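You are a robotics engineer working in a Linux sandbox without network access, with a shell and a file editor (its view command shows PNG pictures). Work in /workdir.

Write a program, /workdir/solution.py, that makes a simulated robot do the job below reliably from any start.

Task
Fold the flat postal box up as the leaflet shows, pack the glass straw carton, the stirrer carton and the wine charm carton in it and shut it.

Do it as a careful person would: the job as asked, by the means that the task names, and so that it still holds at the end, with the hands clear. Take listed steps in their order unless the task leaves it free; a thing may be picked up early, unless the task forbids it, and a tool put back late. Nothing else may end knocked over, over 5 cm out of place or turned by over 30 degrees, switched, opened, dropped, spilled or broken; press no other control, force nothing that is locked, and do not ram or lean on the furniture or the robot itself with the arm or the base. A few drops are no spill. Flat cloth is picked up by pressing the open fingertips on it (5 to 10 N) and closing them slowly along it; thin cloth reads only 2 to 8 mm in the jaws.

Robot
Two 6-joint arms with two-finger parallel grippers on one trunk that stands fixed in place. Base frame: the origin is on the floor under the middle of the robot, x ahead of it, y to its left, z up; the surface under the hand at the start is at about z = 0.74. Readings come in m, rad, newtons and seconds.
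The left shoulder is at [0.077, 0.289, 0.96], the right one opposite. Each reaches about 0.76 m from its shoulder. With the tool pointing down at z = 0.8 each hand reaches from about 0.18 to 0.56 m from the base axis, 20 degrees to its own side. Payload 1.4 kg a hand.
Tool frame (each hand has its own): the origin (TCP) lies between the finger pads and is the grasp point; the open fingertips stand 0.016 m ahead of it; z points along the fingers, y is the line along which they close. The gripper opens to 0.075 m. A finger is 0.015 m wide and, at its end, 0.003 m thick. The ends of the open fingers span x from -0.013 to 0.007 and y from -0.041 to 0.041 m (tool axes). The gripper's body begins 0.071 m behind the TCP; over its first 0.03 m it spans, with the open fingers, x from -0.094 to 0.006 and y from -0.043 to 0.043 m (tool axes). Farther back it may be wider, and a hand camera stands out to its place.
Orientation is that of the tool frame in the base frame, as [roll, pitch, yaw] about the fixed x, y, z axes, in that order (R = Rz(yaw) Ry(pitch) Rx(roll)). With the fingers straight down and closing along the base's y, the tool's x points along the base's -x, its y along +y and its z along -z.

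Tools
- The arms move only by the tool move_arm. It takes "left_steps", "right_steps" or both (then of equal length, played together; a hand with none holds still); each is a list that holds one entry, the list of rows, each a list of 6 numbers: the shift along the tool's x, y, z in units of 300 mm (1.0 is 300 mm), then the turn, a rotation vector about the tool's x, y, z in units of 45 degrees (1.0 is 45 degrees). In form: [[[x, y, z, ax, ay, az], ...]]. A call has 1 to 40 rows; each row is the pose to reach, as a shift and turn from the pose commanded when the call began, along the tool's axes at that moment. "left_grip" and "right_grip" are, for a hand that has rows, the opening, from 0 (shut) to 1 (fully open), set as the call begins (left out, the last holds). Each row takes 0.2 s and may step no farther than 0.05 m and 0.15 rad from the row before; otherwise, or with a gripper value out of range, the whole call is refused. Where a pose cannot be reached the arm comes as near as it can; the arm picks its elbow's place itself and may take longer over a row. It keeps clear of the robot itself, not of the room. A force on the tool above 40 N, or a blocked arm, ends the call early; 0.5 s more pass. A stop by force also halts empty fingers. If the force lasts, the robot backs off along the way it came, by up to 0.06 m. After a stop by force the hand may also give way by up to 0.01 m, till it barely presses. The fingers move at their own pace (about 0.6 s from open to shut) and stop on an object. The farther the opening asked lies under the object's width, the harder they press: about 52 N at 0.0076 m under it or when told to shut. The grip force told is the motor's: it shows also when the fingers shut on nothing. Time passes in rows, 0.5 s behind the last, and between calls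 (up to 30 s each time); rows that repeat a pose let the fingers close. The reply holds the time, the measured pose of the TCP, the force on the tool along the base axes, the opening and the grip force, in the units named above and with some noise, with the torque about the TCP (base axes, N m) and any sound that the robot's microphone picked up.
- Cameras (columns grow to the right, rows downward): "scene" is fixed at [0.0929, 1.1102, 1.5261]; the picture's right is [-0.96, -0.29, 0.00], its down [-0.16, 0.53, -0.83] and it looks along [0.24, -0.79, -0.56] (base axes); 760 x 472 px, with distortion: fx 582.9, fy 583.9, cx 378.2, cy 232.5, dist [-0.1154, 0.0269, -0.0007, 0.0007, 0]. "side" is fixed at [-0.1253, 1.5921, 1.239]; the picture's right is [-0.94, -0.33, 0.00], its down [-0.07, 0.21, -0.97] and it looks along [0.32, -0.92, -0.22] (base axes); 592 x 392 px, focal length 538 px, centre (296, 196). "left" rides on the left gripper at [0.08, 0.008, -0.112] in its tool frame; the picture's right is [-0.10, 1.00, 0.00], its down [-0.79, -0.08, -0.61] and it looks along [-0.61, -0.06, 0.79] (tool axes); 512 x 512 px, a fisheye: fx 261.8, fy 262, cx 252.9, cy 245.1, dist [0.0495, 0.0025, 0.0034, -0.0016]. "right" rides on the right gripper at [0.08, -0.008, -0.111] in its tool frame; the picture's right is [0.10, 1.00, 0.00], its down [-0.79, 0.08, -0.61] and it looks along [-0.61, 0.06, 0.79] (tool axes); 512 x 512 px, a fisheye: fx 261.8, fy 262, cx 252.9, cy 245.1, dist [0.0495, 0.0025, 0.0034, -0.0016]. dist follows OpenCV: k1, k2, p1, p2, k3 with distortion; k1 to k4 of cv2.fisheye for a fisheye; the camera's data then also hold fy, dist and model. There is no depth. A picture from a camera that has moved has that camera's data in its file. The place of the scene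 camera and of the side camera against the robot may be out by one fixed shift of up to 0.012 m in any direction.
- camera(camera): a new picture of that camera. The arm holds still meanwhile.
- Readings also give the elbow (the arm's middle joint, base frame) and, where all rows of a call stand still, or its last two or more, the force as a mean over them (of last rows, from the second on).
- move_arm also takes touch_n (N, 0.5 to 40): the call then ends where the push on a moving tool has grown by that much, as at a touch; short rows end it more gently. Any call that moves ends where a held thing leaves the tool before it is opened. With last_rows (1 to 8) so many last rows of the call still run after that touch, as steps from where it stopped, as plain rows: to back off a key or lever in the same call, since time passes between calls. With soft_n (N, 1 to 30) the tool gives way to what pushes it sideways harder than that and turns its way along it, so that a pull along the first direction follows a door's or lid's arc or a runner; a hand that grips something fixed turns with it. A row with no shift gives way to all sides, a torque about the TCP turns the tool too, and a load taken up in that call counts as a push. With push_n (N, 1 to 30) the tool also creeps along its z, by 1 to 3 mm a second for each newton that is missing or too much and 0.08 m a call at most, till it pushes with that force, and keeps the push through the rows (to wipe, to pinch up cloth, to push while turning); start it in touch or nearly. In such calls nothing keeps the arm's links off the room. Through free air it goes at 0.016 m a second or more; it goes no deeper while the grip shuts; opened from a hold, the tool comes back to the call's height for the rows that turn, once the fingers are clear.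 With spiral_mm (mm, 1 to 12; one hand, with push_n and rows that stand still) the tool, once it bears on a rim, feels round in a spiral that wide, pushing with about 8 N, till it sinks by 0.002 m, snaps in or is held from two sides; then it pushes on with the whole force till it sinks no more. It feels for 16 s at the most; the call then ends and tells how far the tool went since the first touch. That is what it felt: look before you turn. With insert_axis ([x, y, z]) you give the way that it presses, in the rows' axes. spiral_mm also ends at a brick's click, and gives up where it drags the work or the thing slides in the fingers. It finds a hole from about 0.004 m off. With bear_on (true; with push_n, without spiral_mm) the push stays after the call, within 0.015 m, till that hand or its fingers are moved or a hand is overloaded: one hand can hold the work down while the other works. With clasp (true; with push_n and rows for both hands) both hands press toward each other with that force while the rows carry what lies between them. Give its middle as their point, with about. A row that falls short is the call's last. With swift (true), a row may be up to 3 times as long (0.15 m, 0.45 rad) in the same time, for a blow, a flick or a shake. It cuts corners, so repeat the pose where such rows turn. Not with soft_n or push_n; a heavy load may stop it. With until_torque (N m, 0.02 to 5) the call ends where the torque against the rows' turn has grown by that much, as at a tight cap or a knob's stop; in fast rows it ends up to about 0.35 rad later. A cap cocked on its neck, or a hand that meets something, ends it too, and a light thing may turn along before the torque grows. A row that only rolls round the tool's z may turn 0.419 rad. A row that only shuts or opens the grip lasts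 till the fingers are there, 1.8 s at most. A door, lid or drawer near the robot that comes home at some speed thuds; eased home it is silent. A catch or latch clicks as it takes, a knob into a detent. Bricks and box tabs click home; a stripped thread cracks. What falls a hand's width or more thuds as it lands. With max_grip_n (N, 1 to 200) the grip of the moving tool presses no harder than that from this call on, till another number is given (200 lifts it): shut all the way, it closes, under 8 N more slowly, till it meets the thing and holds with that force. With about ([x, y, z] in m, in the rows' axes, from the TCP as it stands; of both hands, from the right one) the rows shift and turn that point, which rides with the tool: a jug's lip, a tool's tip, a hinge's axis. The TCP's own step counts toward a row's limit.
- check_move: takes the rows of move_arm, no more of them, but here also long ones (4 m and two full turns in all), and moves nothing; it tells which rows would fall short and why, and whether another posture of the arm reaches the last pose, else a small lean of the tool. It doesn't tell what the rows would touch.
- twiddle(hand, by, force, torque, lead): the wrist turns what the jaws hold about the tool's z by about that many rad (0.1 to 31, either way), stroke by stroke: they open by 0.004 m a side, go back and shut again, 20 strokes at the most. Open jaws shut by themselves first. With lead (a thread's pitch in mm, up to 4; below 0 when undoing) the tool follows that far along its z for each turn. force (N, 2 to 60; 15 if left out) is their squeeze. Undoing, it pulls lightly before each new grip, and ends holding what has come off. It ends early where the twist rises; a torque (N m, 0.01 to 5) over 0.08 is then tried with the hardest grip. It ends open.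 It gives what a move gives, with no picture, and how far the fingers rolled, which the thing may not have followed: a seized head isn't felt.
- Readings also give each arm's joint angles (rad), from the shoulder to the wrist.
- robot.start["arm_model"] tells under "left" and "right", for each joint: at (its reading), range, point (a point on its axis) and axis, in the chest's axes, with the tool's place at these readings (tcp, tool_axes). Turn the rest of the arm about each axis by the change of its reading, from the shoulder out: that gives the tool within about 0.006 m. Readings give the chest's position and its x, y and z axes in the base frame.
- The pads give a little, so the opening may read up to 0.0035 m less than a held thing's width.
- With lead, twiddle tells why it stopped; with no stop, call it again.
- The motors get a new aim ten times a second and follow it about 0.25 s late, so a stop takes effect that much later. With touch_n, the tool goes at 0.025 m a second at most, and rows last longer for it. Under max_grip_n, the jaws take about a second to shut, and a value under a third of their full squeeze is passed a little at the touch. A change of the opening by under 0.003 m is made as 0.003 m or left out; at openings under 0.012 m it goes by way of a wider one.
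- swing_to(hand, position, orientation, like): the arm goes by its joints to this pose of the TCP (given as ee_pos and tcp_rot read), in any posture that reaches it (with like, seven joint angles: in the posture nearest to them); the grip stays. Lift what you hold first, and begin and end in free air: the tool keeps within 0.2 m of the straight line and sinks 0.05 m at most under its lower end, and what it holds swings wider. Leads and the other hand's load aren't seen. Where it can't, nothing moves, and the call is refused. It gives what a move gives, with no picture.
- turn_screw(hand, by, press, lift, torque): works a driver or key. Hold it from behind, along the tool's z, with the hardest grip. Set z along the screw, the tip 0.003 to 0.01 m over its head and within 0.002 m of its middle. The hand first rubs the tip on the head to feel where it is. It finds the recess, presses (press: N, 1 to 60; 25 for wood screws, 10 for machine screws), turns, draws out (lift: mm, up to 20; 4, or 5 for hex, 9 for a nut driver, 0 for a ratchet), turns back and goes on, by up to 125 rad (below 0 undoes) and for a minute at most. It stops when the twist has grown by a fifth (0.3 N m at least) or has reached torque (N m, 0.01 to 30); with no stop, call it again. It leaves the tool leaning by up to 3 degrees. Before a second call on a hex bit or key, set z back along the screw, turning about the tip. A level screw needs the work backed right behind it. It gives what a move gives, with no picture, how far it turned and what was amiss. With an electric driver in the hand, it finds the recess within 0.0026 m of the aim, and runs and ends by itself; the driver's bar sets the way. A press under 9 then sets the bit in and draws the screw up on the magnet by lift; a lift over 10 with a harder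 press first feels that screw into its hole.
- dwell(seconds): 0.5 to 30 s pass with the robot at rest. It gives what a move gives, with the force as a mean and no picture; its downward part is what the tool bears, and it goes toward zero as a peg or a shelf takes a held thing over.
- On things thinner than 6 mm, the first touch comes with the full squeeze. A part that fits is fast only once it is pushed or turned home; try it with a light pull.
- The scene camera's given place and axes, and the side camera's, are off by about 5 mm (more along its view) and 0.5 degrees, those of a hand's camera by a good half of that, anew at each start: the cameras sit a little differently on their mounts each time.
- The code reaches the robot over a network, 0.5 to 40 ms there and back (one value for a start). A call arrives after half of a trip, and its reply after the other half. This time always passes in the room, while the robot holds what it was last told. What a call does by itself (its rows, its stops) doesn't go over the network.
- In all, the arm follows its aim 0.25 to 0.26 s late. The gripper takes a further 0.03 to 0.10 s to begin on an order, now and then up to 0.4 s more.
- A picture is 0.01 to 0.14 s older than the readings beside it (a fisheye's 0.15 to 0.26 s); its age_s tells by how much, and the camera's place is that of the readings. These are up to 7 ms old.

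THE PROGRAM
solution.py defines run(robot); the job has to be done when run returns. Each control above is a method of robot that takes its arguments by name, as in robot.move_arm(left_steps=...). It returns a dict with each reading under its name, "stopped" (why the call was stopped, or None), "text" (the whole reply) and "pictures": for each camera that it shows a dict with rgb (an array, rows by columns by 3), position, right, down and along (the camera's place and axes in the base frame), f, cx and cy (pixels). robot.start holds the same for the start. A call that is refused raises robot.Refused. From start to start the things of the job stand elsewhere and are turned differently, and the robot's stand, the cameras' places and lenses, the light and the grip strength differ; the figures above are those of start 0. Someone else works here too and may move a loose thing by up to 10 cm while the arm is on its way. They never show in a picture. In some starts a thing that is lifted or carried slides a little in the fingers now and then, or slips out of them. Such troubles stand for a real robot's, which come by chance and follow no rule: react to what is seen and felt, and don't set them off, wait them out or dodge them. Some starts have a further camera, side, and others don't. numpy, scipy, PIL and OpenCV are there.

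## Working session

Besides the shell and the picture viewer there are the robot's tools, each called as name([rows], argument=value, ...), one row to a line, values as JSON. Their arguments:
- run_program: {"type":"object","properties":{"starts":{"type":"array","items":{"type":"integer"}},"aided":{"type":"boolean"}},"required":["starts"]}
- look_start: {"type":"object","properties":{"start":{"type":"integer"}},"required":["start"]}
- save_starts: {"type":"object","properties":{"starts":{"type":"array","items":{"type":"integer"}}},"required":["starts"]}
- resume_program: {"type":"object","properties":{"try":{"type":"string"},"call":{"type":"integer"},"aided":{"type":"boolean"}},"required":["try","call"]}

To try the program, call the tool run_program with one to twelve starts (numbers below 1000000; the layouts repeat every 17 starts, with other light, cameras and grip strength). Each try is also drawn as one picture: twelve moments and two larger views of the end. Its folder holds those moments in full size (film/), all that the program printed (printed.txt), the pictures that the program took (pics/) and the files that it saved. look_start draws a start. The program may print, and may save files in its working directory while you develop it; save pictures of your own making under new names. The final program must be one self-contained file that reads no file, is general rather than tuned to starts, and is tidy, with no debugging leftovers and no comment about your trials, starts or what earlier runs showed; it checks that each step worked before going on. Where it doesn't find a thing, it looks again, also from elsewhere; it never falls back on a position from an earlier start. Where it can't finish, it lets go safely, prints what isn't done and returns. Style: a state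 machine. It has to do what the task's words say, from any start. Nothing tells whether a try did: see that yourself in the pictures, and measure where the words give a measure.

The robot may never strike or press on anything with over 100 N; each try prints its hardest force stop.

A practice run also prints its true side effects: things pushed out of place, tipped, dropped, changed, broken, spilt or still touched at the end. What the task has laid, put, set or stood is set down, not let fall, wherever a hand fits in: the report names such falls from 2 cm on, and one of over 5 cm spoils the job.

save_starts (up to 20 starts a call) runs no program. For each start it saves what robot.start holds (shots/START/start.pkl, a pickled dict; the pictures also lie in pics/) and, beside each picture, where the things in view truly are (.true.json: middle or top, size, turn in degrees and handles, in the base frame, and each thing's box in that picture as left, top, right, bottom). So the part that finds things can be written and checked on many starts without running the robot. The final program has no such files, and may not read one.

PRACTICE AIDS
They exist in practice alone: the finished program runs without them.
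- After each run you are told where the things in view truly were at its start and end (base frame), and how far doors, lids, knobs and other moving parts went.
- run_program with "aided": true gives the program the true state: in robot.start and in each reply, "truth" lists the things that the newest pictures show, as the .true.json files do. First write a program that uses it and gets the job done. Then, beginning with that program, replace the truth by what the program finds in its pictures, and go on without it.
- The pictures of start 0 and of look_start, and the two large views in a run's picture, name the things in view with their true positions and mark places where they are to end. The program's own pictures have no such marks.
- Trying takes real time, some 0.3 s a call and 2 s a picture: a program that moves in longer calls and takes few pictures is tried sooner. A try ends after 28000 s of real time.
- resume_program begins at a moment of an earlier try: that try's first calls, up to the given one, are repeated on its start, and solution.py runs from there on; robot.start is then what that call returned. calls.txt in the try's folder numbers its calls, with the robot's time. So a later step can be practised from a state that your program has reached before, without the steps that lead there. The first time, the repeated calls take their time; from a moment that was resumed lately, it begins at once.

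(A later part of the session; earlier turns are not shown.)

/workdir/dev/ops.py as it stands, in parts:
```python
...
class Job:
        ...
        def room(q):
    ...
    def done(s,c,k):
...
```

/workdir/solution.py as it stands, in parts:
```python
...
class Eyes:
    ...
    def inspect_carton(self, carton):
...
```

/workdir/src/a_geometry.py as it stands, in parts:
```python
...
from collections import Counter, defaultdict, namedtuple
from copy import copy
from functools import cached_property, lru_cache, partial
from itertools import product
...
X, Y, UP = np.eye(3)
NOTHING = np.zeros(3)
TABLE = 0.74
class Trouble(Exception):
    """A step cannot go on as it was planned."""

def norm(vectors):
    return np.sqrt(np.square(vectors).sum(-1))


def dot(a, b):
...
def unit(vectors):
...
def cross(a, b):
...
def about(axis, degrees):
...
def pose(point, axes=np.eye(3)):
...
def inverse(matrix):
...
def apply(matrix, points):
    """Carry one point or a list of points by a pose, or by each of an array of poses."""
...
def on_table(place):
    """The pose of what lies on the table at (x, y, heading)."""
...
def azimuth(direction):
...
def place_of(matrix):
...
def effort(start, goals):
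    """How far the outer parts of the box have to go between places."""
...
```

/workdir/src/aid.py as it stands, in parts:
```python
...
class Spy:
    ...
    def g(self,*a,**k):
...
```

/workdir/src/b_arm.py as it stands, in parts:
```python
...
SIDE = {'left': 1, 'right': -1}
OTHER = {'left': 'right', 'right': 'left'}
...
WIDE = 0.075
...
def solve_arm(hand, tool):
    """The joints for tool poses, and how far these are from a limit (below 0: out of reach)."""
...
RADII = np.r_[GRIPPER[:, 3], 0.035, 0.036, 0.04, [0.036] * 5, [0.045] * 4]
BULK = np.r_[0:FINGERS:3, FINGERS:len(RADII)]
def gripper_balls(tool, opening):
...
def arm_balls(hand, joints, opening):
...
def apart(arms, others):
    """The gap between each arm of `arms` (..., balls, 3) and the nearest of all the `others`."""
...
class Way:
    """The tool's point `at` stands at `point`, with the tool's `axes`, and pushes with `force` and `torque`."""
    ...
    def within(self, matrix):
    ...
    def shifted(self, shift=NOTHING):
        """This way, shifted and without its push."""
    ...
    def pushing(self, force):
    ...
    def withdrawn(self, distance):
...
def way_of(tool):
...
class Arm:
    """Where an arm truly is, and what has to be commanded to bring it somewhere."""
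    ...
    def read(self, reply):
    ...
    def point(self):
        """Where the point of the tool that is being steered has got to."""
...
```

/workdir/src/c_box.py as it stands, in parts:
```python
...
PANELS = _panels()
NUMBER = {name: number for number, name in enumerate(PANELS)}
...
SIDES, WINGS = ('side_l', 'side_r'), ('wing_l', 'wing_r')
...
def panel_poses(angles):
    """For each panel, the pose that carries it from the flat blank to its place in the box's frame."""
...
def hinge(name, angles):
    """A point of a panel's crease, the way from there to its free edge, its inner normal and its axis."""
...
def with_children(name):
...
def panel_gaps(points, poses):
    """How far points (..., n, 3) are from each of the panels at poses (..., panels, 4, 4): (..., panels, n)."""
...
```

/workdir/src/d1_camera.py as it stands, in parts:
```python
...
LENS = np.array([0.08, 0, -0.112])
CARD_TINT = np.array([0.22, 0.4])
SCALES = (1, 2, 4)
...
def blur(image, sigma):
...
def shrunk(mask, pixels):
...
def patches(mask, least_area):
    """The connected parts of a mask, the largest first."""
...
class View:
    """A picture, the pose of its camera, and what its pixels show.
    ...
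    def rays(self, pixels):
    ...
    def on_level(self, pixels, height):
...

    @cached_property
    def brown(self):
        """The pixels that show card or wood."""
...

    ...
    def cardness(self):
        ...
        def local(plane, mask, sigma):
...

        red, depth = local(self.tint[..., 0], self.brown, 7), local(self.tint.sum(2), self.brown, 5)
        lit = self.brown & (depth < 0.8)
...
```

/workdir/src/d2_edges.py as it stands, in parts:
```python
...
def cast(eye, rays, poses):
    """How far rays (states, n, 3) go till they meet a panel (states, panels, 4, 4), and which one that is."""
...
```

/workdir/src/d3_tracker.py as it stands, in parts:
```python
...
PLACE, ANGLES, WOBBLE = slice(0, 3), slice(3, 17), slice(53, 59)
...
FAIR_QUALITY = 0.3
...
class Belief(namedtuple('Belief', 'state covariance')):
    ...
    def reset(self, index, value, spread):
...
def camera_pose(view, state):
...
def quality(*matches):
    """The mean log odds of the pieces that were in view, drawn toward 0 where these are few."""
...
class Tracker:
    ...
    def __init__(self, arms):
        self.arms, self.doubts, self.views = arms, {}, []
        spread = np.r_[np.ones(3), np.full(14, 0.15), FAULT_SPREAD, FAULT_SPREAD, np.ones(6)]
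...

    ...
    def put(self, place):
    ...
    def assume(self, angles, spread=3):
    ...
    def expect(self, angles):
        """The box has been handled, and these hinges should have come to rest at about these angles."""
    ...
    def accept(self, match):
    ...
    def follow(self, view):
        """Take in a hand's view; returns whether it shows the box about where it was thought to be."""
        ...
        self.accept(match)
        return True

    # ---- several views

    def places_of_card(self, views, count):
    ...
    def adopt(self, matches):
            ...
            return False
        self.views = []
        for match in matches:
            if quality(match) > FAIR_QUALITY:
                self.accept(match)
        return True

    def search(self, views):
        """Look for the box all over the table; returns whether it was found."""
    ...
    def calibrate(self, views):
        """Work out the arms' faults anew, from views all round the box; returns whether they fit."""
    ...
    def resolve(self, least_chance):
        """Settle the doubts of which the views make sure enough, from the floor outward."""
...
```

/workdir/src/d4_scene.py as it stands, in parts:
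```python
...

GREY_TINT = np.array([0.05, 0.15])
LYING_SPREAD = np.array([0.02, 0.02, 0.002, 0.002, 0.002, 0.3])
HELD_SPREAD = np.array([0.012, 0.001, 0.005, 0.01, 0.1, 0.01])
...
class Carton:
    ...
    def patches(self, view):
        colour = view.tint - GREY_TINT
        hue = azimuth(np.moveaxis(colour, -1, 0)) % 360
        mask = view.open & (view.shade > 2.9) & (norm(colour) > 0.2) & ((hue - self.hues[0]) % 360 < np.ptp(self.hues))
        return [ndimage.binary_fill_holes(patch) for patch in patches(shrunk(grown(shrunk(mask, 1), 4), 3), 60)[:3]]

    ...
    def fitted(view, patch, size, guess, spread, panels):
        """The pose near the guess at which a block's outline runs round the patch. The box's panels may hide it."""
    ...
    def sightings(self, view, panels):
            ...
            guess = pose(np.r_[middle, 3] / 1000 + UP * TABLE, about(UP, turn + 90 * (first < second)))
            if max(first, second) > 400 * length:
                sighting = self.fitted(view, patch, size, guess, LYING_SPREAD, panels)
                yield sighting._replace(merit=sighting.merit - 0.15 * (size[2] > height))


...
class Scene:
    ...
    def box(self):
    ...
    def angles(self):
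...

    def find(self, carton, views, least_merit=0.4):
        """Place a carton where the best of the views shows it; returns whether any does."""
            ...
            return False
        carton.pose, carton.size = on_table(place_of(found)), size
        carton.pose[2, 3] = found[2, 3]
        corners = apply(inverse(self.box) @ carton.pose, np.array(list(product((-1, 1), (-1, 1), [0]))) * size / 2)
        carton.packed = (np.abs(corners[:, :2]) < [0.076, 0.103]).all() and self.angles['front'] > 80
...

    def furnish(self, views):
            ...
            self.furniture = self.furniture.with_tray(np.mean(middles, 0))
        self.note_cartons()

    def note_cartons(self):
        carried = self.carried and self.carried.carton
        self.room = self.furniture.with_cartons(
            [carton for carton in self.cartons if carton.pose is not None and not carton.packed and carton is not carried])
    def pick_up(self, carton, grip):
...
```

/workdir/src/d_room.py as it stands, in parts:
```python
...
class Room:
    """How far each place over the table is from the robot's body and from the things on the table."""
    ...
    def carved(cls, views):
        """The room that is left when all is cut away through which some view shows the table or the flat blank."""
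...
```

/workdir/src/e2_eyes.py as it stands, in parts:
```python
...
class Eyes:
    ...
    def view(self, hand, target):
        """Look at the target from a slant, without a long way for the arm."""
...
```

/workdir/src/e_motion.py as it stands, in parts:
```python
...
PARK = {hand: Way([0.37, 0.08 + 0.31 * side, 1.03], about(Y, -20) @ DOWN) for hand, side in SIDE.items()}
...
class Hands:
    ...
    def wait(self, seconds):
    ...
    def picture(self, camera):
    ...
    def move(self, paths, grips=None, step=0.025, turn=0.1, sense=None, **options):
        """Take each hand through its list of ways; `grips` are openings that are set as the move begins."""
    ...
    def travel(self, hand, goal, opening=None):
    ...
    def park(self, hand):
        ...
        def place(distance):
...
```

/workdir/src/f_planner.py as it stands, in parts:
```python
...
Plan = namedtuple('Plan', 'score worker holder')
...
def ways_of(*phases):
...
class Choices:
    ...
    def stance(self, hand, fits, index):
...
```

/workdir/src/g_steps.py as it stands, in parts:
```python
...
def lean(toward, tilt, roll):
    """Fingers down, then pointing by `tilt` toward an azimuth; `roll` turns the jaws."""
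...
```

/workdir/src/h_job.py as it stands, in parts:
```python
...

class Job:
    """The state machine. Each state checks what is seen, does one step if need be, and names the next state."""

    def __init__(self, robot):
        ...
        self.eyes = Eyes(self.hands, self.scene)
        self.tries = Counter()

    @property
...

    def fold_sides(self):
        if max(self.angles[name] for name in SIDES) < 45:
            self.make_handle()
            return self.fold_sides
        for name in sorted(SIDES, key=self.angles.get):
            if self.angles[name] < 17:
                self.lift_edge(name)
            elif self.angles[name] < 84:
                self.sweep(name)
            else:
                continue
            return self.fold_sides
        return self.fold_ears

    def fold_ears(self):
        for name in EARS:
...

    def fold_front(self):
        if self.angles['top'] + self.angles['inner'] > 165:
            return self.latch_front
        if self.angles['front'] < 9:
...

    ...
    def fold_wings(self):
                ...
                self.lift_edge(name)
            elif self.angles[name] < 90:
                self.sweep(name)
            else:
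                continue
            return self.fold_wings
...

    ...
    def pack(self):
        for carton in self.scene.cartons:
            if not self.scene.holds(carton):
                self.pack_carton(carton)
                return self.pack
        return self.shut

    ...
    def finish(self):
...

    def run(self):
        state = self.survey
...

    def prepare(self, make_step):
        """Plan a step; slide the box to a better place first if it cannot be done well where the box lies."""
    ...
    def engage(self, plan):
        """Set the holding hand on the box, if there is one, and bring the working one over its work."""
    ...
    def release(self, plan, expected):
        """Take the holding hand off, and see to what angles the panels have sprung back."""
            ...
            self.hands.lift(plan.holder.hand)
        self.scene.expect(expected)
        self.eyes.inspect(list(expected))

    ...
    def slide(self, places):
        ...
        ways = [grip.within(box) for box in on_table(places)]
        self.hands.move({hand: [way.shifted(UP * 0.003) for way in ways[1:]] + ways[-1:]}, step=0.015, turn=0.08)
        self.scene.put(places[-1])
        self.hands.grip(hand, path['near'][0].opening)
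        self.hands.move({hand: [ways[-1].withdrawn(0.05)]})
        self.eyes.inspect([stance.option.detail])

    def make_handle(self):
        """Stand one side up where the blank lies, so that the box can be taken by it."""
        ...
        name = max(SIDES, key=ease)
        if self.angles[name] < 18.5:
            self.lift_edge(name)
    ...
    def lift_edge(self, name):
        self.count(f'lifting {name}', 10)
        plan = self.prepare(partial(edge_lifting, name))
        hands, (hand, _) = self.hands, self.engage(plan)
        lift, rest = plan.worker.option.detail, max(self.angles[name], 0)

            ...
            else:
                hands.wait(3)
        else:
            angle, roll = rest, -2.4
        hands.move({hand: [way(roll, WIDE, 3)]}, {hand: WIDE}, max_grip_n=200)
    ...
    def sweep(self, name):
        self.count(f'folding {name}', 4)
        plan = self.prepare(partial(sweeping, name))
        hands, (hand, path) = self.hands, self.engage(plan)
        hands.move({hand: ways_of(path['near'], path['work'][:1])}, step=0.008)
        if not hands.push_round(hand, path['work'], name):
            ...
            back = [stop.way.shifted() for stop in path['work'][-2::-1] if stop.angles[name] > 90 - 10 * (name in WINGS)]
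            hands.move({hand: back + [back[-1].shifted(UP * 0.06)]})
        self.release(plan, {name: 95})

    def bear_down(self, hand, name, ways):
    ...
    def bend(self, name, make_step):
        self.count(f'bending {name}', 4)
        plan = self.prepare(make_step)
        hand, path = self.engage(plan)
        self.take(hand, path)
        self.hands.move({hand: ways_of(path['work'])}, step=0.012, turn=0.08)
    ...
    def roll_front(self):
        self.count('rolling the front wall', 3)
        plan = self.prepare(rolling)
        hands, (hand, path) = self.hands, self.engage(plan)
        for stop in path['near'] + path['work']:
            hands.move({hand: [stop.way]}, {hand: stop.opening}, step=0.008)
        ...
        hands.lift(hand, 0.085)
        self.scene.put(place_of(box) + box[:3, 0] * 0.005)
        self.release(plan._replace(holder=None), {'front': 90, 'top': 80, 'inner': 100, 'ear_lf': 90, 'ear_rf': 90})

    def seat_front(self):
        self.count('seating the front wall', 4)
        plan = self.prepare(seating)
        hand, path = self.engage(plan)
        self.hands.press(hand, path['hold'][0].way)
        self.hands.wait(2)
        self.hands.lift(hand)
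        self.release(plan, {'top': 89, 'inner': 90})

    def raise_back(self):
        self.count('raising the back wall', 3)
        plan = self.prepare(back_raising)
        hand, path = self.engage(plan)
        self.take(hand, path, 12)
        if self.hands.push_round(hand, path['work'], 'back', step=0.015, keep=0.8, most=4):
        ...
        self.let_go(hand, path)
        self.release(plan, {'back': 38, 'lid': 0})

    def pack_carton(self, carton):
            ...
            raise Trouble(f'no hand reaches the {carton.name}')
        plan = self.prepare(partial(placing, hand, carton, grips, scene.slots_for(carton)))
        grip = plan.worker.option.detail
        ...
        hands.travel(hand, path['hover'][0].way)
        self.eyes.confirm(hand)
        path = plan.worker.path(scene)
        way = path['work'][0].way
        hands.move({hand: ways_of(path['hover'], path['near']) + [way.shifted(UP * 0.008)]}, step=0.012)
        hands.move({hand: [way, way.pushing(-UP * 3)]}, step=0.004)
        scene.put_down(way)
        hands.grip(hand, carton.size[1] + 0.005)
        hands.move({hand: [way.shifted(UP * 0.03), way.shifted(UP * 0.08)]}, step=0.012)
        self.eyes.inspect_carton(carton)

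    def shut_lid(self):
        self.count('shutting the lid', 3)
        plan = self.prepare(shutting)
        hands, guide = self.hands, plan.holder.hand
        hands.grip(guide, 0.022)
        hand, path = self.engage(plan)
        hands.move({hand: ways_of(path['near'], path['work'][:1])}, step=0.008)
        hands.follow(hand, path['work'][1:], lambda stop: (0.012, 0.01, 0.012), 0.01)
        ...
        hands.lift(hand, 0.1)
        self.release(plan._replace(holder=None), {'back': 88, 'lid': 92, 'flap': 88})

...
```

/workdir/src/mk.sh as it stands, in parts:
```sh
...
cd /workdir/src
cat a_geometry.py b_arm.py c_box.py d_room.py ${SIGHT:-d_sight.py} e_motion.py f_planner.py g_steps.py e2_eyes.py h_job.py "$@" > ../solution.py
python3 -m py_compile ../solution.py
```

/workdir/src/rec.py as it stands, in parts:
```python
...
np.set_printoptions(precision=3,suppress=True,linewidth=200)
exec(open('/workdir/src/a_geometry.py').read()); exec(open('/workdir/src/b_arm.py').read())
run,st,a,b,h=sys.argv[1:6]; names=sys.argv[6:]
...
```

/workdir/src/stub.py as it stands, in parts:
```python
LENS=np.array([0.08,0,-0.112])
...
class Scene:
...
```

View /workdir/v/a.png

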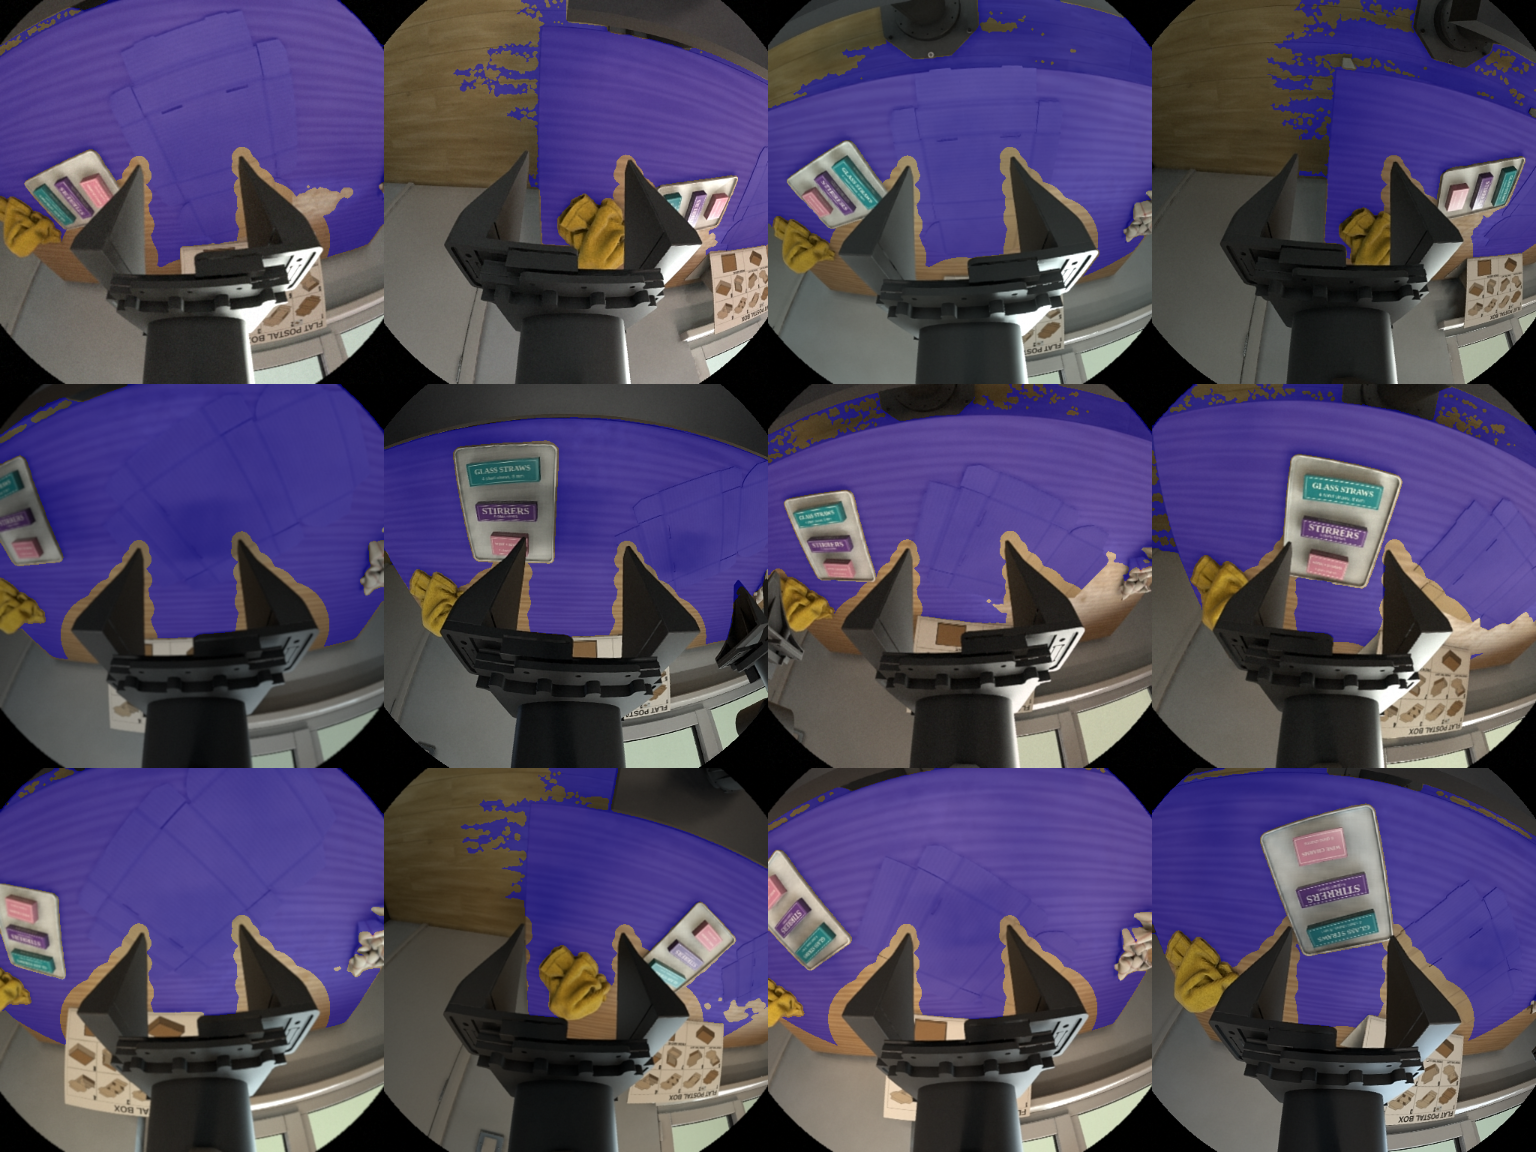

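```bash
cd /workdir/src; cat > v18.py <<'E'
exec(open('/workdir/src/voff.py').read())
def stats(v,m):
    c=cv2.blur(v.tint,(3,3))[m]-GREY_TINT; return np.c_[azimuth(c.T),norm(c),v.shade[m]]
def show(n,L):
    L=np.vstack(L); print(n,len(L),'hue',np.percentile(L[:,0],[1,5,25,50,75,95,99]).round(),'chroma',np.percentile(L[:,1],[1,5,50,95,99]).round(2),'shade',np.percentile(L[:,2],[1,5,50,95]).round(1))
px=np.stack(np.meshgrid(np.arange(512),np.arange(512)),-1); F=[];W=[];C=[]
for n in list(range(17))+list(range(100,120)):
    st,tr=shot(n); arms={h:Arm(h,st) for h in SIDE}
    for c in SIDE:
        v=View(c,st['pictures'][c],arms); g=v.on_level(px,TABLE); loc=apply(inverse(on_table(true_place(tr))),g); ok=v.open&(norm(v.tint-GREY_TINT)>0.15)&(v.shade>3)
        F.append(stats(v,ok&(g[...,0]<0.08)&(g[...,0]>-0.5)&(np.abs(g[...,1])<0.8))); C.append(stats(v,ok&(np.abs(loc[...,1])<0.07)&(np.abs(loc[...,0]-0.05)<0.18)))
        W.append(stats(v,ok&v.brown&(np.abs(loc[...,1])>0.19)&(g[...,0]>0.33)&(g[...,0]<0.6)&(np.abs(g[...,1]-0.25)<0.28)))
show('floor',F);show('wood',W);show('card',C)
for run in ('092_start13','091_start0'):
    D=[]
    for e in sees(run)[25::4]:
        v=view_of(e); B,A=truth_of(e); r,_=cast(v.eye,v.rays(px[::4,::4]).reshape(1,-1,3),(B@panel_poses(A))[None]); m=shrunk(cv2.resize(np.uint8(r<9).reshape(128,128),(512,512))>0,5)&v.open
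        D.append(stats(v,m&(v.shade<np.percentile(v.shade[m],75)-0.5)))
    show('dark card',D)
E
python3 v18.py
```

```text
floor 4262 hue [59. 63. 66. 67. 69. 71. 73.] chroma [0.19 0.23 0.37 0.43 0.45] shade [3.2 3.3 4.4 4.5]
wood 291295 hue [46. 49. 52. 54. 56. 58. 59.] chroma [0.2  0.23 0.32 0.38 0.4 ] shade [4.6 4.8 5.  5.3]
card 759094 hue [52. 54. 56. 56. 57. 59. 60.] chroma [0.26 0.27 0.3  0.32 0.33] shade [4.5 4.6 4.9 5.2]
dark card 222920 hue [29. 50. 53. 54. 55. 57. 60.] chroma [0.2  0.29 0.51 0.65 0.67] shade [3.  3.6 4.1 4.5]
dark card 88965 hue [ -2.  50.  53.  55.  57.  61. 133.] chroma [0.19 0.23 0.44 0.57 0.6 ] shade [3.1 3.5 4.  4.4]
```

```bash
cd /workdir/src; python3 - <<'E'
s=open('d1_camera.py').read()
i=s.index('    @cached_property\n    def table'); j=s.index('    @cached_property\n    def slopes')
s=s[:i]+'''    def colours(self, sigma):
        """The hue and the strength of the pixels' colours."""
        colour = blur(self.tint, sigma) - GREY_TINT
        return azimuth(np.moveaxis(colour, -1, 0)), norm(colour)

    @cached_property
    def table(self):
        """The pixels that surely show the table or card, and not the floor, which is yellower."""
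        hue, strength = self.colours(3)
        mask = shrunk(self.brown & (blur(self.tint.sum(2), 1.5) > 0.47) & (hue < 61), 1)
        pixels = np.stack(np.meshgrid(*map(np.arange, mask.shape[::-1])), -1)
        return np.any([mask & False] + patches(mask, 4000), 0) & (self.rays(pixels)[..., 2] < -0.3)

'''.replace("hue, strength = self.colours(3)","hue, _ = self.colours(3)")+s[j:]
s=s.replace("CARD_TINT = np.array([0.22, 0.4])","CARD_TINT, GREY_TINT = np.array([[0.22, 0.4], [0.05, 0.15]])")
i=s.index("        red, depth = local(self.tint")
s=s[:i]+'''        brown = self.brown & (self.colours(3)[0] < 62)
        red, depth = local(self.tint[..., 0], brown, 7), local(self.tint.sum(2), brown, 5)
        paler = local(red - 0.3 * depth, brown & (depth < 0.8), 220) - (red - 0.3 * depth)
        values = np.clip(np.maximum(paler / 0.015, (depth - 0.8) / 0.1), -1, 1)
        return np.float32(np.where(brown, values, -0.5 * self.open))
'''
open('d1_camera.py','w').write(s)
s=open('d4_scene.py').read()
s=s.replace("GREY_TINT = np.array([0.05, 0.15])\n","").replace('''        colour = view.tint - GREY_TINT
        hue = azimuth(np.moveaxis(colour, -1, 0)) % 360
''','''        hue, strength = view.colours(0.5)
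''').replace("(norm(colour) > 0.2)","(strength > 0.2)")
open('d4_scene.py','w').write(s)
E
python3 v17.py "list(range(100,120))+list(range(17))"
```

```text
100   0:25  0:25  0:35 |101   2:30  0:17 -1: 0 |102   0:16  0:21  0:16 |103   0:16  1:16  8:35 |104   5:38  1:19 25:38 |105   1:19  4:19  1:10 |106   2:20  1:34  0:20 |107   0:20  0:32  4:40 |108   1:16  0:16  1:16 |109   0:27  0:27  1:30 |110   1:24  1:11  0:24 |111   1: 6  1:16  1: 6 |112   0:26  0:26  3:37 |113   0:21  0:10 38:39 |114   0:30  0:31  0:30 |115   3:11  0:21  2:33 |116   1:31  1:17  7:31 |117   2:35  1:38  1:11 |118   1:12  1:12  5:44 |119   0:11  0:16  0:27 |0   0:16  1:17  0:16 |1   1:24  1:24  0:24 |2   1:10  0:18  1:26 |3   1:10  1:19  1:10 |4   1:25  1:16  1:25 |5   1:23  0:34  1:25 |6   1:16  1:22  2:16 |7   0:45  0:27  6:30 |8   0:25  1:33  1:25 |9   0:30  0:30  1:19 |10   1: 9  1: 9  3:37 |11   1:11  0:11  1:36 |12   0:18  0:19  1:18 |13   1:11  0:11  1:11 |14   1:17  1:17  5:16 |15   0:20  3:18  0:11 |16   0:12  1:12  4:12 |
```

```bash
cd /workdir/src; cat > e2_eyes.py <<'E'


# ======================================================================== looking

CAMERAS = ('scene', 'left', 'right')
Viewpoints = namedtuple('Viewpoints', 'ways joints eyes')


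class Eyes:
    """Takes the hand cameras to where they see what is in question, and hands their views to the scene."""

    def __init__(self, hands, scene):
        self.hands, self.scene, self.tracker = hands, scene, scene.tracker

    def views(self, *cameras):
        self.hands.wait(0.5)
        return [View(camera, self.hands.picture(camera), self.scene.arms) for camera in cameras]

    def overviews(self):
        """Views of the whole table by all cameras, from ever other places."""
        for aside, turn in ((0, 0), (0.1, 30), (-0.08, -30)):
            for hand, side in SIDE.items():
                self.hands.travel(hand, Way(PARK[hand].point + Y * aside * side, about(UP, turn * side) @ PARK[hand].axes))
            yield self.views(*CAMERAS)

    def viewpoints(self, hand, targets):
        """Ways in which the hand points at one of the targets from free air."""
        leans = [lean(*angles) for angles in product(range(0, 360, 30), (8, 24, 40), range(0, 360, 45))]
        ways = [Way(target - axes[:, 2] * distance, axes) for target, axes, distance in product(targets, leans, (0.1, 0.17))]
        tools = np.array([way.tool for way in ways])
        joints, margins = solve_arm(hand, tools)
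        numbers = np.flatnonzero(margins > 0.15)
        balls = arm_balls(hand, joints[numbers], WIDE)
        gaps = np.minimum(panel_gaps(balls, self.scene.panels).min(1), self.scene.room.gaps(balls))
        gaps = np.minimum((gaps - RADII).min(1), apart(balls, self.hands[OTHER[hand]].balls) - 0.02)
        numbers = numbers[gaps > 0.03]
        return Viewpoints([ways[number] for number in numbers], joints[numbers], apply(tools[numbers], LENS))

    def middle(self, name):
        return apply(self.scene.panels[NUMBER[name]], [*PANELS[name].outline.mean(0), 0])

    # ---- the first look round

    def survey(self):
        """Find the blank, learn the arms' faults from views all round it, and map what else is on the table."""
        views = self.find_box()
        self.scene.furnish(views)
        for hand in SIDE:
            views += self.tour(hand)
        if not self.tracker.calibrate(views):
            raise Trouble('the views of the blank do not agree')
        for carton in self.scene.cartons:
            self.scene.find(carton, views)
        self.scene.furnish(views)

    def tour(self, hand):
        """Views of the blank in five postures that differ as much as they can."""
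        ways, joints, _ = self.viewpoints(hand, [self.middle(name) for name in ('front', 'floor', 'lid')])
        chosen, views = [], []
        for _ in range(min(len(ways), 5)):
            postures = np.vstack([self.hands[hand].joints, joints[chosen]])
            chosen.append(cdist(joints, postures, w=[2, 2, 2, 1, 1, 0.4]).min(1).argmax())
        for number in sorted(chosen, key=lambda number: joints[number, -1]):
            self.hands.travel(hand, ways[number], WIDE)
            views += self.views(hand)
        self.hands.park(hand)
        return views

    # ---- the box

    def find_box(self):
        for views in self.overviews():
            if self.tracker.search(views):
                return views
        raise Trouble('the box is not to be seen')

    def look(self, hand):
        """Look at the box from where the hand stands, and search for it if it is not where it was."""
        views = self.views(hand)
        if not (self.tracker.follow(views[0]) or self.tracker.search(views + self.views('scene', OTHER[hand]))):
            self.tracker.lost = True
            raise Trouble('the box is not where it was')
        return views[0]

    def confirm(self, hand):
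        """Look from where the hand stands, to be sure that the box is still where the plan has it."""
        before = place_of(self.scene.box)
        view = self.look(hand)
        if effort(before, place_of(self.scene.box)) > 0.02:
            raise Trouble('the box has been moved')
        return view

    def telling(self, name, eyes, arm):
        """How well each of the eyes would see a panel turn, past the other panels and an arm: from 0 to 1."""
        panels, chosen = self.scene.panels, np.isin(PIECES.panel, [NUMBER[part] for part in with_children(name)])
        chosen = np.flatnonzero(chosen)[::1 + chosen.sum() // 40]
        own, (crease, _, _, axis) = panels[PIECES.panel[chosen]], hinge(name, self.scene.angles)
        points, ends = (apply(own, (PIECES.middle + PIECES.half * k)[chosen, None])[:, 0] for k in (0, 1))
        motions = cross(self.scene.box[:3, :3] @ axis, points - apply(self.scene.box, crease))
        distances, rays = norm(points - eyes[:, None]), unit(points - eyes[:, None])
        levers = dot(unit(cross(rays, ends - points)), motions) / distances
        seen = cast(eyes[:, None, None], rays, panels[None])[0] > distances - 0.004
        balls = arm.balls[0, BULK] - eyes[:, None]
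        nearest = np.clip(rays @ balls.swapaxes(1, 2), 0, distances[..., None])
        seen &= (dot(balls, balls)[:, None] - nearest ** 2 > (RADII[BULK] + 0.012) ** 2).all(-1)
        return np.sqrt(np.minimum((np.minimum(levers ** 2 / 0.04, 1) * seen).sum(1) / 14, 1))

    def approach(self, names):
        """Bring a hand to where it sees these panels well, without a long way and from a new side; returns it."""
        options, target = [], np.mean([self.middle(name) for name in names], 0)
        for hand in SIDE:
            ways, joints, eyes = self.viewpoints(hand, [target])
            if ways:
                scores = 4 * np.mean([self.telling(name, eyes, self.hands[OTHER[hand]]) for name in names], 0)
                scores += 10 * cdist(eyes, [NOTHING] + [view.eye for view in self.tracker.views]).min(1).clip(0, 0.15)
                scores -= 0.3 * norm(joints - self.hands[hand].joints)
                options.append((scores.max(), hand, ways[scores.argmax()]))
        if not options:
            raise Trouble('no hand gets a view of the box')
        _, hand, way = max(options, key=lambda option: option[0])
        self.hands.travel(hand, way, WIDE)
        return hand

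    def inspect(self):
        """See where the box lies, and how the panels stand that are in doubt."""
        for count in range(5):
            view = self.look(self.approach(list(self.tracker.doubts) or ['floor']))
            if count:
                self.tracker.resolve(0.9 if count < 3 else 0)
            if not self.tracker.doubts:
                return view

    # ---- the cartons

    def find_carton(self, carton):
        if not any(self.scene.find(carton, views) for views in self.overviews()):
            raise Trouble(f'the {carton.name} is not to be seen')

    def confirm_carton(self, hand, carton):
        """Look from over a carton, to be sure that it still lies where the plan has it."""
        before, size = carton.pose, carton.size
        if not self.scene.find(carton, self.views(hand)):
            carton.pose = None
            raise Trouble(f'the {carton.name} is not where it was')
        if effort(place_of(before), place_of(carton.pose)) > 0.04 or size[1] != carton.size[1]:
            raise Trouble(f'the {carton.name} has been moved')

    def inspect_cartons(self, cartons):
        """See where these cartons lie, which should be in the box."""
        self.tracker.expect({})
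        for _ in range(3):
            view = self.look(self.approach(['floor']))
            cartons = [carton for carton in cartons if not self.scene.find(carton, [view])]
            if not cartons:
                break
        for carton in cartons:
            carton.pose, carton.packed = None, False
E
python3 - <<'E'
s=open('d3_tracker.py').read()
s=s.replace("self.arms, self.doubts, self.views = arms, {}, []","self.arms, self.doubts, self.views, self.lost = arms, {}, [], False").replace('''        self.views = []
        for match in matches:''','''        self.views, self.lost = [], False
        for match in matches:''').replace('''        self.views = []
        for match in matches:''','').replace('''            if quality(match) > FAIR_QUALITY:
                self.accept(match)
        return True''','''            if quality(match) > FAIR_QUALITY:
                self.accept(match)
            else:
                match.view.pose = camera_pose(match.view, self.belief.reset(WOBBLE, 0, 0).state)
        return True''')
open('d3_tracker.py','w').write(s)

s=open('d4_scene.py').read()
s=s.replace('''            if max(first, second) > 400 * length:
                sighting = self.fitted(view, patch, size, guess, LYING_SPREAD, panels)
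                yield sighting._replace(merit=sighting.merit - 0.15 * (size[2] > height))
''','''            guesses = [guess] if max(first, second) > 400 * length else []
            if self.pose is not None and norm(self.pose[:2, 3] - guess[:2, 3]) < 0.04:
                guesses.append(on_table(place_of(self.pose)) @ pose(UP * 0.003))
            for guess in guesses:
                sighting = self.fitted(view, patch, size, guess, LYING_SPREAD, panels)
                yield sighting._replace(merit=sighting.merit - 0.15 * (size[2] > height) - norm(view.eye - guess[:3, 3]) / 5)
''').replace('''        carton.pose, carton.size = on_table(place_of(found)), size
        carton.pose[2, 3] = found[2, 3]
''','''        place = place_of(found)
        if carton.pose is not None and carton.pose[:3, 0] @ found[:3, 0] < 0:
            place[2] += 180
        carton.pose, carton.size = on_table(place) @ pose(UP * 0.004), size
''').replace('''        return True

    def furnish(self, views):
        self.furniture = Room.carved(views)''','''        self.note_cartons()
        return True

    def furnish(self, views):
        self.furniture = Room.carved([view for view in views if view.arm])''').replace("least_merit=0.4","least_merit=0.35")
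s+='''
    def see_grip(self, view):
        """Correct the grip for how far the carried carton has slid in the jaws."""
        carton, grip, _ = self.carried
        guess = view.arm.tool @ inverse(grip.tool)
        sightings = [carton.fitted(view, patch, carton.size, guess, HELD_SPREAD, self.panels) for patch in carton.patches(view)]
        best = max(sightings, key=lambda sighting: sighting.merit, default=None)
        if best and best.merit > 0.3:
            self.pick_up(carton, grip.within(inverse(best.pose) @ guess))
'''
open('d4_scene.py','w').write(s)

s=open('h_job.py').read()
s=s.replace('''        self.tries = Counter()
''','''        self.tracker, self.tries = self.scene.tracker, Counter()
        self.stage, self.last_step, self.handled = self.survey, None, ()
''')
i=s.index('    def fold_sides(self):'); j=s.index('    def fold_ears(self):')
s=s[:i]+'''    def fold_sides(self):
        name = min(SIDES, key=self.angles.get)
        if self.angles[name] > 84:
            return self.fold_ears
        if max(self.angles[name] for name in SIDES) < 45:
            self.make_handle()
        elif self.too_low(name, 17):
            self.lift_edge(name)
        else:
            self.sweep(name)
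        return self.fold_sides

'''+s[j:]
s=s.replace('''        if self.angles['top'] + self.angles['inner'] > 165:
            return self.latch_front''','''        if self.angles['front'] > 80 and self.angles['top'] + self.angles['inner'] > 165:
            return self.latch_front''')
s=s.replace('''            if self.angles[name] < 17:
                self.lift_edge(name)
            elif self.angles[name] < 90:
                self.sweep(name)
            else:
                continue
            return self.fold_wings
''','''            if self.angles[name] < 90:
                self.lift_edge(name) if self.too_low(name, 17) else self.sweep(name)
                return self.fold_wings
''').replace('''                self.lift_edge(name) if self.too_low(name, 17) else self.sweep(name)
''','''                step = self.lift_edge if self.too_low(name, 17) else self.sweep
                step(name)
''')
s=s.replace('''            if not self.scene.holds(carton):
                self.pack_carton(carton)
                return self.pack
''','''            if carton.pose is None:
                self.eyes.find_carton(carton)
            if not carton.packed:
                self.pack_carton(carton)
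                return self.pack
''')
i=s.index('    def run(self):'); j=s.index('    def prepare(self')
s=s[:i]+'''    def recover(self):
        """Let go, get clear and see anew what the last step has done."""
        self.count('getting over troubles', 30)
        self.get_clear()
        if self.stage != self.survey:
            self.tracker.expect({name: self.angles[name] + self.angles['inner'] * (name == 'top') for name in self.handled})
            if self.tracker.lost:
                self.eyes.find_box()
            self.eyes.inspect()
        self.handled = ()
        return self.stage

    def give_up(self):
        with suppress(Trouble):
            self.get_clear()
            self.finish()
        names = list(UNDONE)
        print('Not done:', '; '.join(UNDONE[name] for name in names[names.index(self.stage.__name__):]) + '.')

    def run(self):
        state = self.survey
        while state:
            if state.__name__ in UNDONE:
                self.stage = state
            try:
                state = state()
            except Trouble as trouble:
                print(f'In state {state.__name__}: {trouble}.')
                state = self.give_up if isinstance(trouble, Hopeless) else self.recover

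    # ---- what all steps share

    def count(self, what, most):
        self.tries[what] += 1
        if self.tries[what] > most:
            raise Hopeless(f'{what} did not work')

    def too_low(self, name, least):
        """Whether a panel's edge has to be lifted further before a finger gets under it."""
        if self.last_step in (f'folding {name}', f'bending {name}'):
            return self.angles[name] < least + 9
        return self.angles[name] < least - 0.8 * max(self.tries[f'lifting {name}'] - 3, 0)

    def begin(self, what, most, make_step, handled):
        """Plan a step and take up its stances; returns the plan, the working hand and its path."""
        self.count(what, most)
        plan = self.prepare(make_step)
        hand, path = self.engage(plan)
        self.last_step, self.handled = what, handled
        return plan, hand, path

    def get_clear(self):
        """Set down what is carried, let go of the card and draw the hands back from it."""
        scene, hands = self.scene, self.hands
        for hand, arm in scene.arms.items():
            if scene.carried and arm.grip == 0 and arm.opening > 0.01:
                self.put_back(hand)
            if (panel_gaps(gripper_balls(arm.tool, arm.opening), scene.panels).min() < 0.03 or arm.point[2] < TABLE + 0.05):
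                way = way_of(arm.tool)
                hands.move({hand: [way.shifted(UP * 0.002)]})
                if arm.opening > arm.grip + 0.001 or arm.opening > 0.03:
                    hands.grip(hand, min(arm.opening + 0.022, WIDE))
                hands.move({hand: [way.withdrawn(0.03), way.withdrawn(0.04).shifted(UP * 0.05)]}, step=0.015)
        if scene.carried:
            scene.carried.carton.pose, scene.carried = None, None

'''+s[j:]
s=s.replace('''        self.scene.expect(expected)
        self.eyes.inspect(list(expected))''','''        self.handled = ()
        self.tracker.expect(expected)
        self.eyes.inspect()''')
s=s.replace('''        self.hands.move({hand: [way.shifted(UP * 0.003) for way in ways[1:]] + ways[-1:]}, step=0.015, turn=0.08)
        self.scene.put(places[-1])
''','''        try:
            self.hands.move({hand: [way.shifted(UP * 0.003) for way in ways[1:]] + ways[-1:]}, step=0.015, turn=0.08)
        finally:
            self.tracker.put(place_of(self.hands[hand].tool @ inverse(grip.tool)))
''').replace("        self.eyes.inspect([stance.option.detail])","        self.release(Plan(0, stance, None), {stance.option.detail: self.angles[stance.option.detail]})")
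s=s.replace("        if self.angles[name] < 18.5:","        if self.too_low(name, 18.5):")
s=s.replace('''        self.count(f'lifting {name}', 10)
        plan = self.prepare(partial(edge_lifting, name))
        hands, (hand, _) = self.hands, self.engage(plan)
        lift, rest =''','''        plan, hand, _ = self.begin(f'lifting {name}', 14, partial(edge_lifting, name), [name])
        hands, lift, rest = self.hands,''').replace("self.hands, plan.worker.option.detail","self.hands, plan.worker.option.detail")
s=s.replace('''        self.count(f'folding {name}', 4)
        plan = self.prepare(partial(sweeping, name))
        hands, (hand, path) = self.hands, self.engage(plan)
''','''        plan, hand, path = self.begin(f'folding {name}', 5, partial(sweeping, name), with_children(name))
        hands, expected = self.hands, {part: self.angles[part] for part in with_children(name)}
''').replace('''            hands.move({hand: back + [back[-1].shifted(UP * 0.06)]})
        self.release(plan, {name: 95})''','''            hands.move({hand: back + [back[-1].shifted(UP * 0.06)]})
            expected = {**dict.fromkeys(expected, -37), name: 91 if name in SIDES else 99}
        self.release(plan, expected)''')
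s=s.replace('''        self.count(f'bending {name}', 4)
        plan = self.prepare(make_step)
        hand, path = self.engage(plan)
''','''        plan, hand, path = self.begin(f'bending {name}', 6, make_step, [name])
''')
s=s.replace('''        self.count('rolling the front wall', 3)
        plan = self.prepare(rolling)
        hands, (hand, path) = self.hands, self.engage(plan)
''','''        plan, hand, path = self.begin('rolling the front wall', 4, rolling, ['front', 'top'])
        hands = self.hands
''').replace('''        hands.wait(3)
        hands.move({hand: [Way(hands[hand].point''','''        hands.wait(3)
        all_layers = 0.006 < hands[hand].opening < 0.013
        hands.move({hand: [Way(hands[hand].point''').replace('''        self.scene.put(place_of(box) + box[:3, 0] * 0.005)
        self.release(plan._replace(holder=None), {'front': 90, 'top': 80, 'inner': 100, 'ear_lf': 90, 'ear_rf': 90})
''','''        self.tracker.put(place_of(box) + box[:3, 0] * 0.005)
        if all_layers:
            self.tracker.assume({'top': 80, 'inner': 100, 'ear_lf': 90, 'ear_rf': 90})
            self.release(plan._replace(holder=None), {'front': 90})
        if self.angles['front'] < 80 or not all_layers:
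            self.release(plan._replace(holder=None), {'front': 50, 'top': 15, 'ear_lf': 95, 'ear_rf': 95})
''')
s=s.replace('''        self.count('seating the front wall', 4)
        plan = self.prepare(seating)
        hand, path = self.engage(plan)
''','''        plan, hand, path = self.begin('seating the front wall', 6, seating, ['front'])
''').replace('''        self.release(plan, {'top': 89, 'inner': 90})''','''        self.tracker.assume({'top': 86, 'inner': 94}, 1)
        self.release(plan, {'front': 90})''')
s=s.replace('''        self.count('raising the back wall', 3)
        plan = self.prepare(back_raising)
        hand, path = self.engage(plan)
''','''        plan, hand, path = self.begin('raising the back wall', 5, back_raising, ['back', 'lid'])
''').replace("{'back': 38, 'lid': 0}","{'back': 33, 'lid': -1}")
s=s.replace("scene.slots_for(carton)","[carton.slot]").replace('''        self.eyes.confirm(hand)
        path = plan.worker.path(scene)
        way = path['work'][0].way
        hands.move({hand: ways_of(path['hover'], path['near']) + [way.shifted(UP * 0.008)]}, step=0.012)
        hands.move({hand: [way, way.pushing(-UP * 3)]}, step=0.004)
        scene.put_down(way)
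        hands.grip(hand, carton.size[1] + 0.005)
        hands.move({hand: [way.shifted(UP * 0.03), way.shifted(UP * 0.08)]}, step=0.012)
        self.eyes.inspect_carton(carton)
''','''        scene.see_grip(self.eyes.confirm(hand))
        self.set_down(hand, plan.worker.path(scene)['work'][0].way.tool @ inverse(grip.tool))
        self.eyes.inspect_cartons([other for other in scene.cartons if other.packed or other is carton])

    def set_down(self, hand, goal):
        """Lower the carried carton to that pose till it rests, and let it go."""
        (carton, grip, _), hands = self.scene.carried, self.hands
        way = grip.within(goal)
        hands.move({hand: [way.shifted(UP * height) for height in (0.08, 0.04, 0.008)]}, step=0.012)
        hands.move({hand: [way, way.pushing(-UP * 3)]}, step=0.004)
        carton.pose, self.scene.carried = goal, None
        hands.grip(hand, carton.size[1] + 0.005)
        hands.move({hand: [way.shifted(UP * 0.03), way.shifted(UP * 0.08)]}, step=0.012)

    def put_back(self, hand):
        carton, grip, _ = self.scene.carried
        self.hands.move({hand: [way_of(self.hands[hand].tool).shifted(UP * 0.04)]})
        self.hands.travel(hand, grip.within(carton.pose).shifted(UP * 0.08))
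        self.set_down(hand, carton.pose)
        self.scene.note_cartons()
''')
s=s.replace('''        self.count('shutting the lid', 3)
        plan = self.prepare(shutting)
        hands, guide = self.hands, plan.holder.hand
        hands.grip(guide, 0.022)
        hand, path = self.engage(plan)
''','''        plan, hand, path = self.begin('shutting the lid', 4, shutting, ['back', 'lid', 'flap'])
        hands, guide = self.hands, plan.holder.hand
''').replace("{'back': 88, 'lid': 92, 'flap': 88}","{'back': 88, 'lid': 93, 'flap': 87}")
s=s.replace('''class Job:''','''UNDONE = {'survey': 'the blank was not found', 'fold_sides': 'the sides are not folded up',
          'fold_ears': 'the ears are not folded in', 'fold_front': 'the front wall is not rolled over the ears',
          'latch_front': 'its tabs are not home', 'fold_wings': "the lid's wings are not folded",
          'fold_back': 'the back wall is not raised', 'fold_flap': "the lid's flap is not folded",
          'pack': 'the cartons are not all packed', 'shut': 'the lid is not shut', 'finish': 'the hands are not clear'}


class Job:''')
open('h_job.py','w').write(s)
s=open('a_geometry.py').read()
s=s.replace("from copy import copy\n","from contextlib import suppress\nfrom copy import copy\n").replace('''def norm(vectors):''','''class Hopeless(Trouble):
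    """A step has been tried as often as makes sense."""


def norm(vectors):''')
open('a_geometry.py','w').write(s)
E
grep -n "0.022\|0.005" e_motion.py | head; grep -n "def hold_stops" -A5 g_steps.py; tail -c 300 c_box.py | cat -A | tail -4; head -c 100 e_motion.py | cat -A | head -3
```

```text
142:            needed = np.minimum(0.022, (end_gaps + 0.2 * cdist(tips, end_tips)).min(1)) - 0.003
164:        above = [way.shifted(UP * height) for height in (0.012, 0.005, 0.001)]
59:def hold_stops(way, opening, later, angles):
60-    yield Stop('above', way.shifted(UP * 0.06), opening, angles)
61-    yield Stop('hold', way, opening, angles)
62-    yield Stop('alone', way.shifted(), opening, {**angles, **later})
63-
64-
    points = np.vstack(points)$
    return points[np.unique(np.round(points / 0.012), axis=0, return_index=True)[1]]$
$
$
# ======================================================================== motion$
$
PARK = {hand: Way
```

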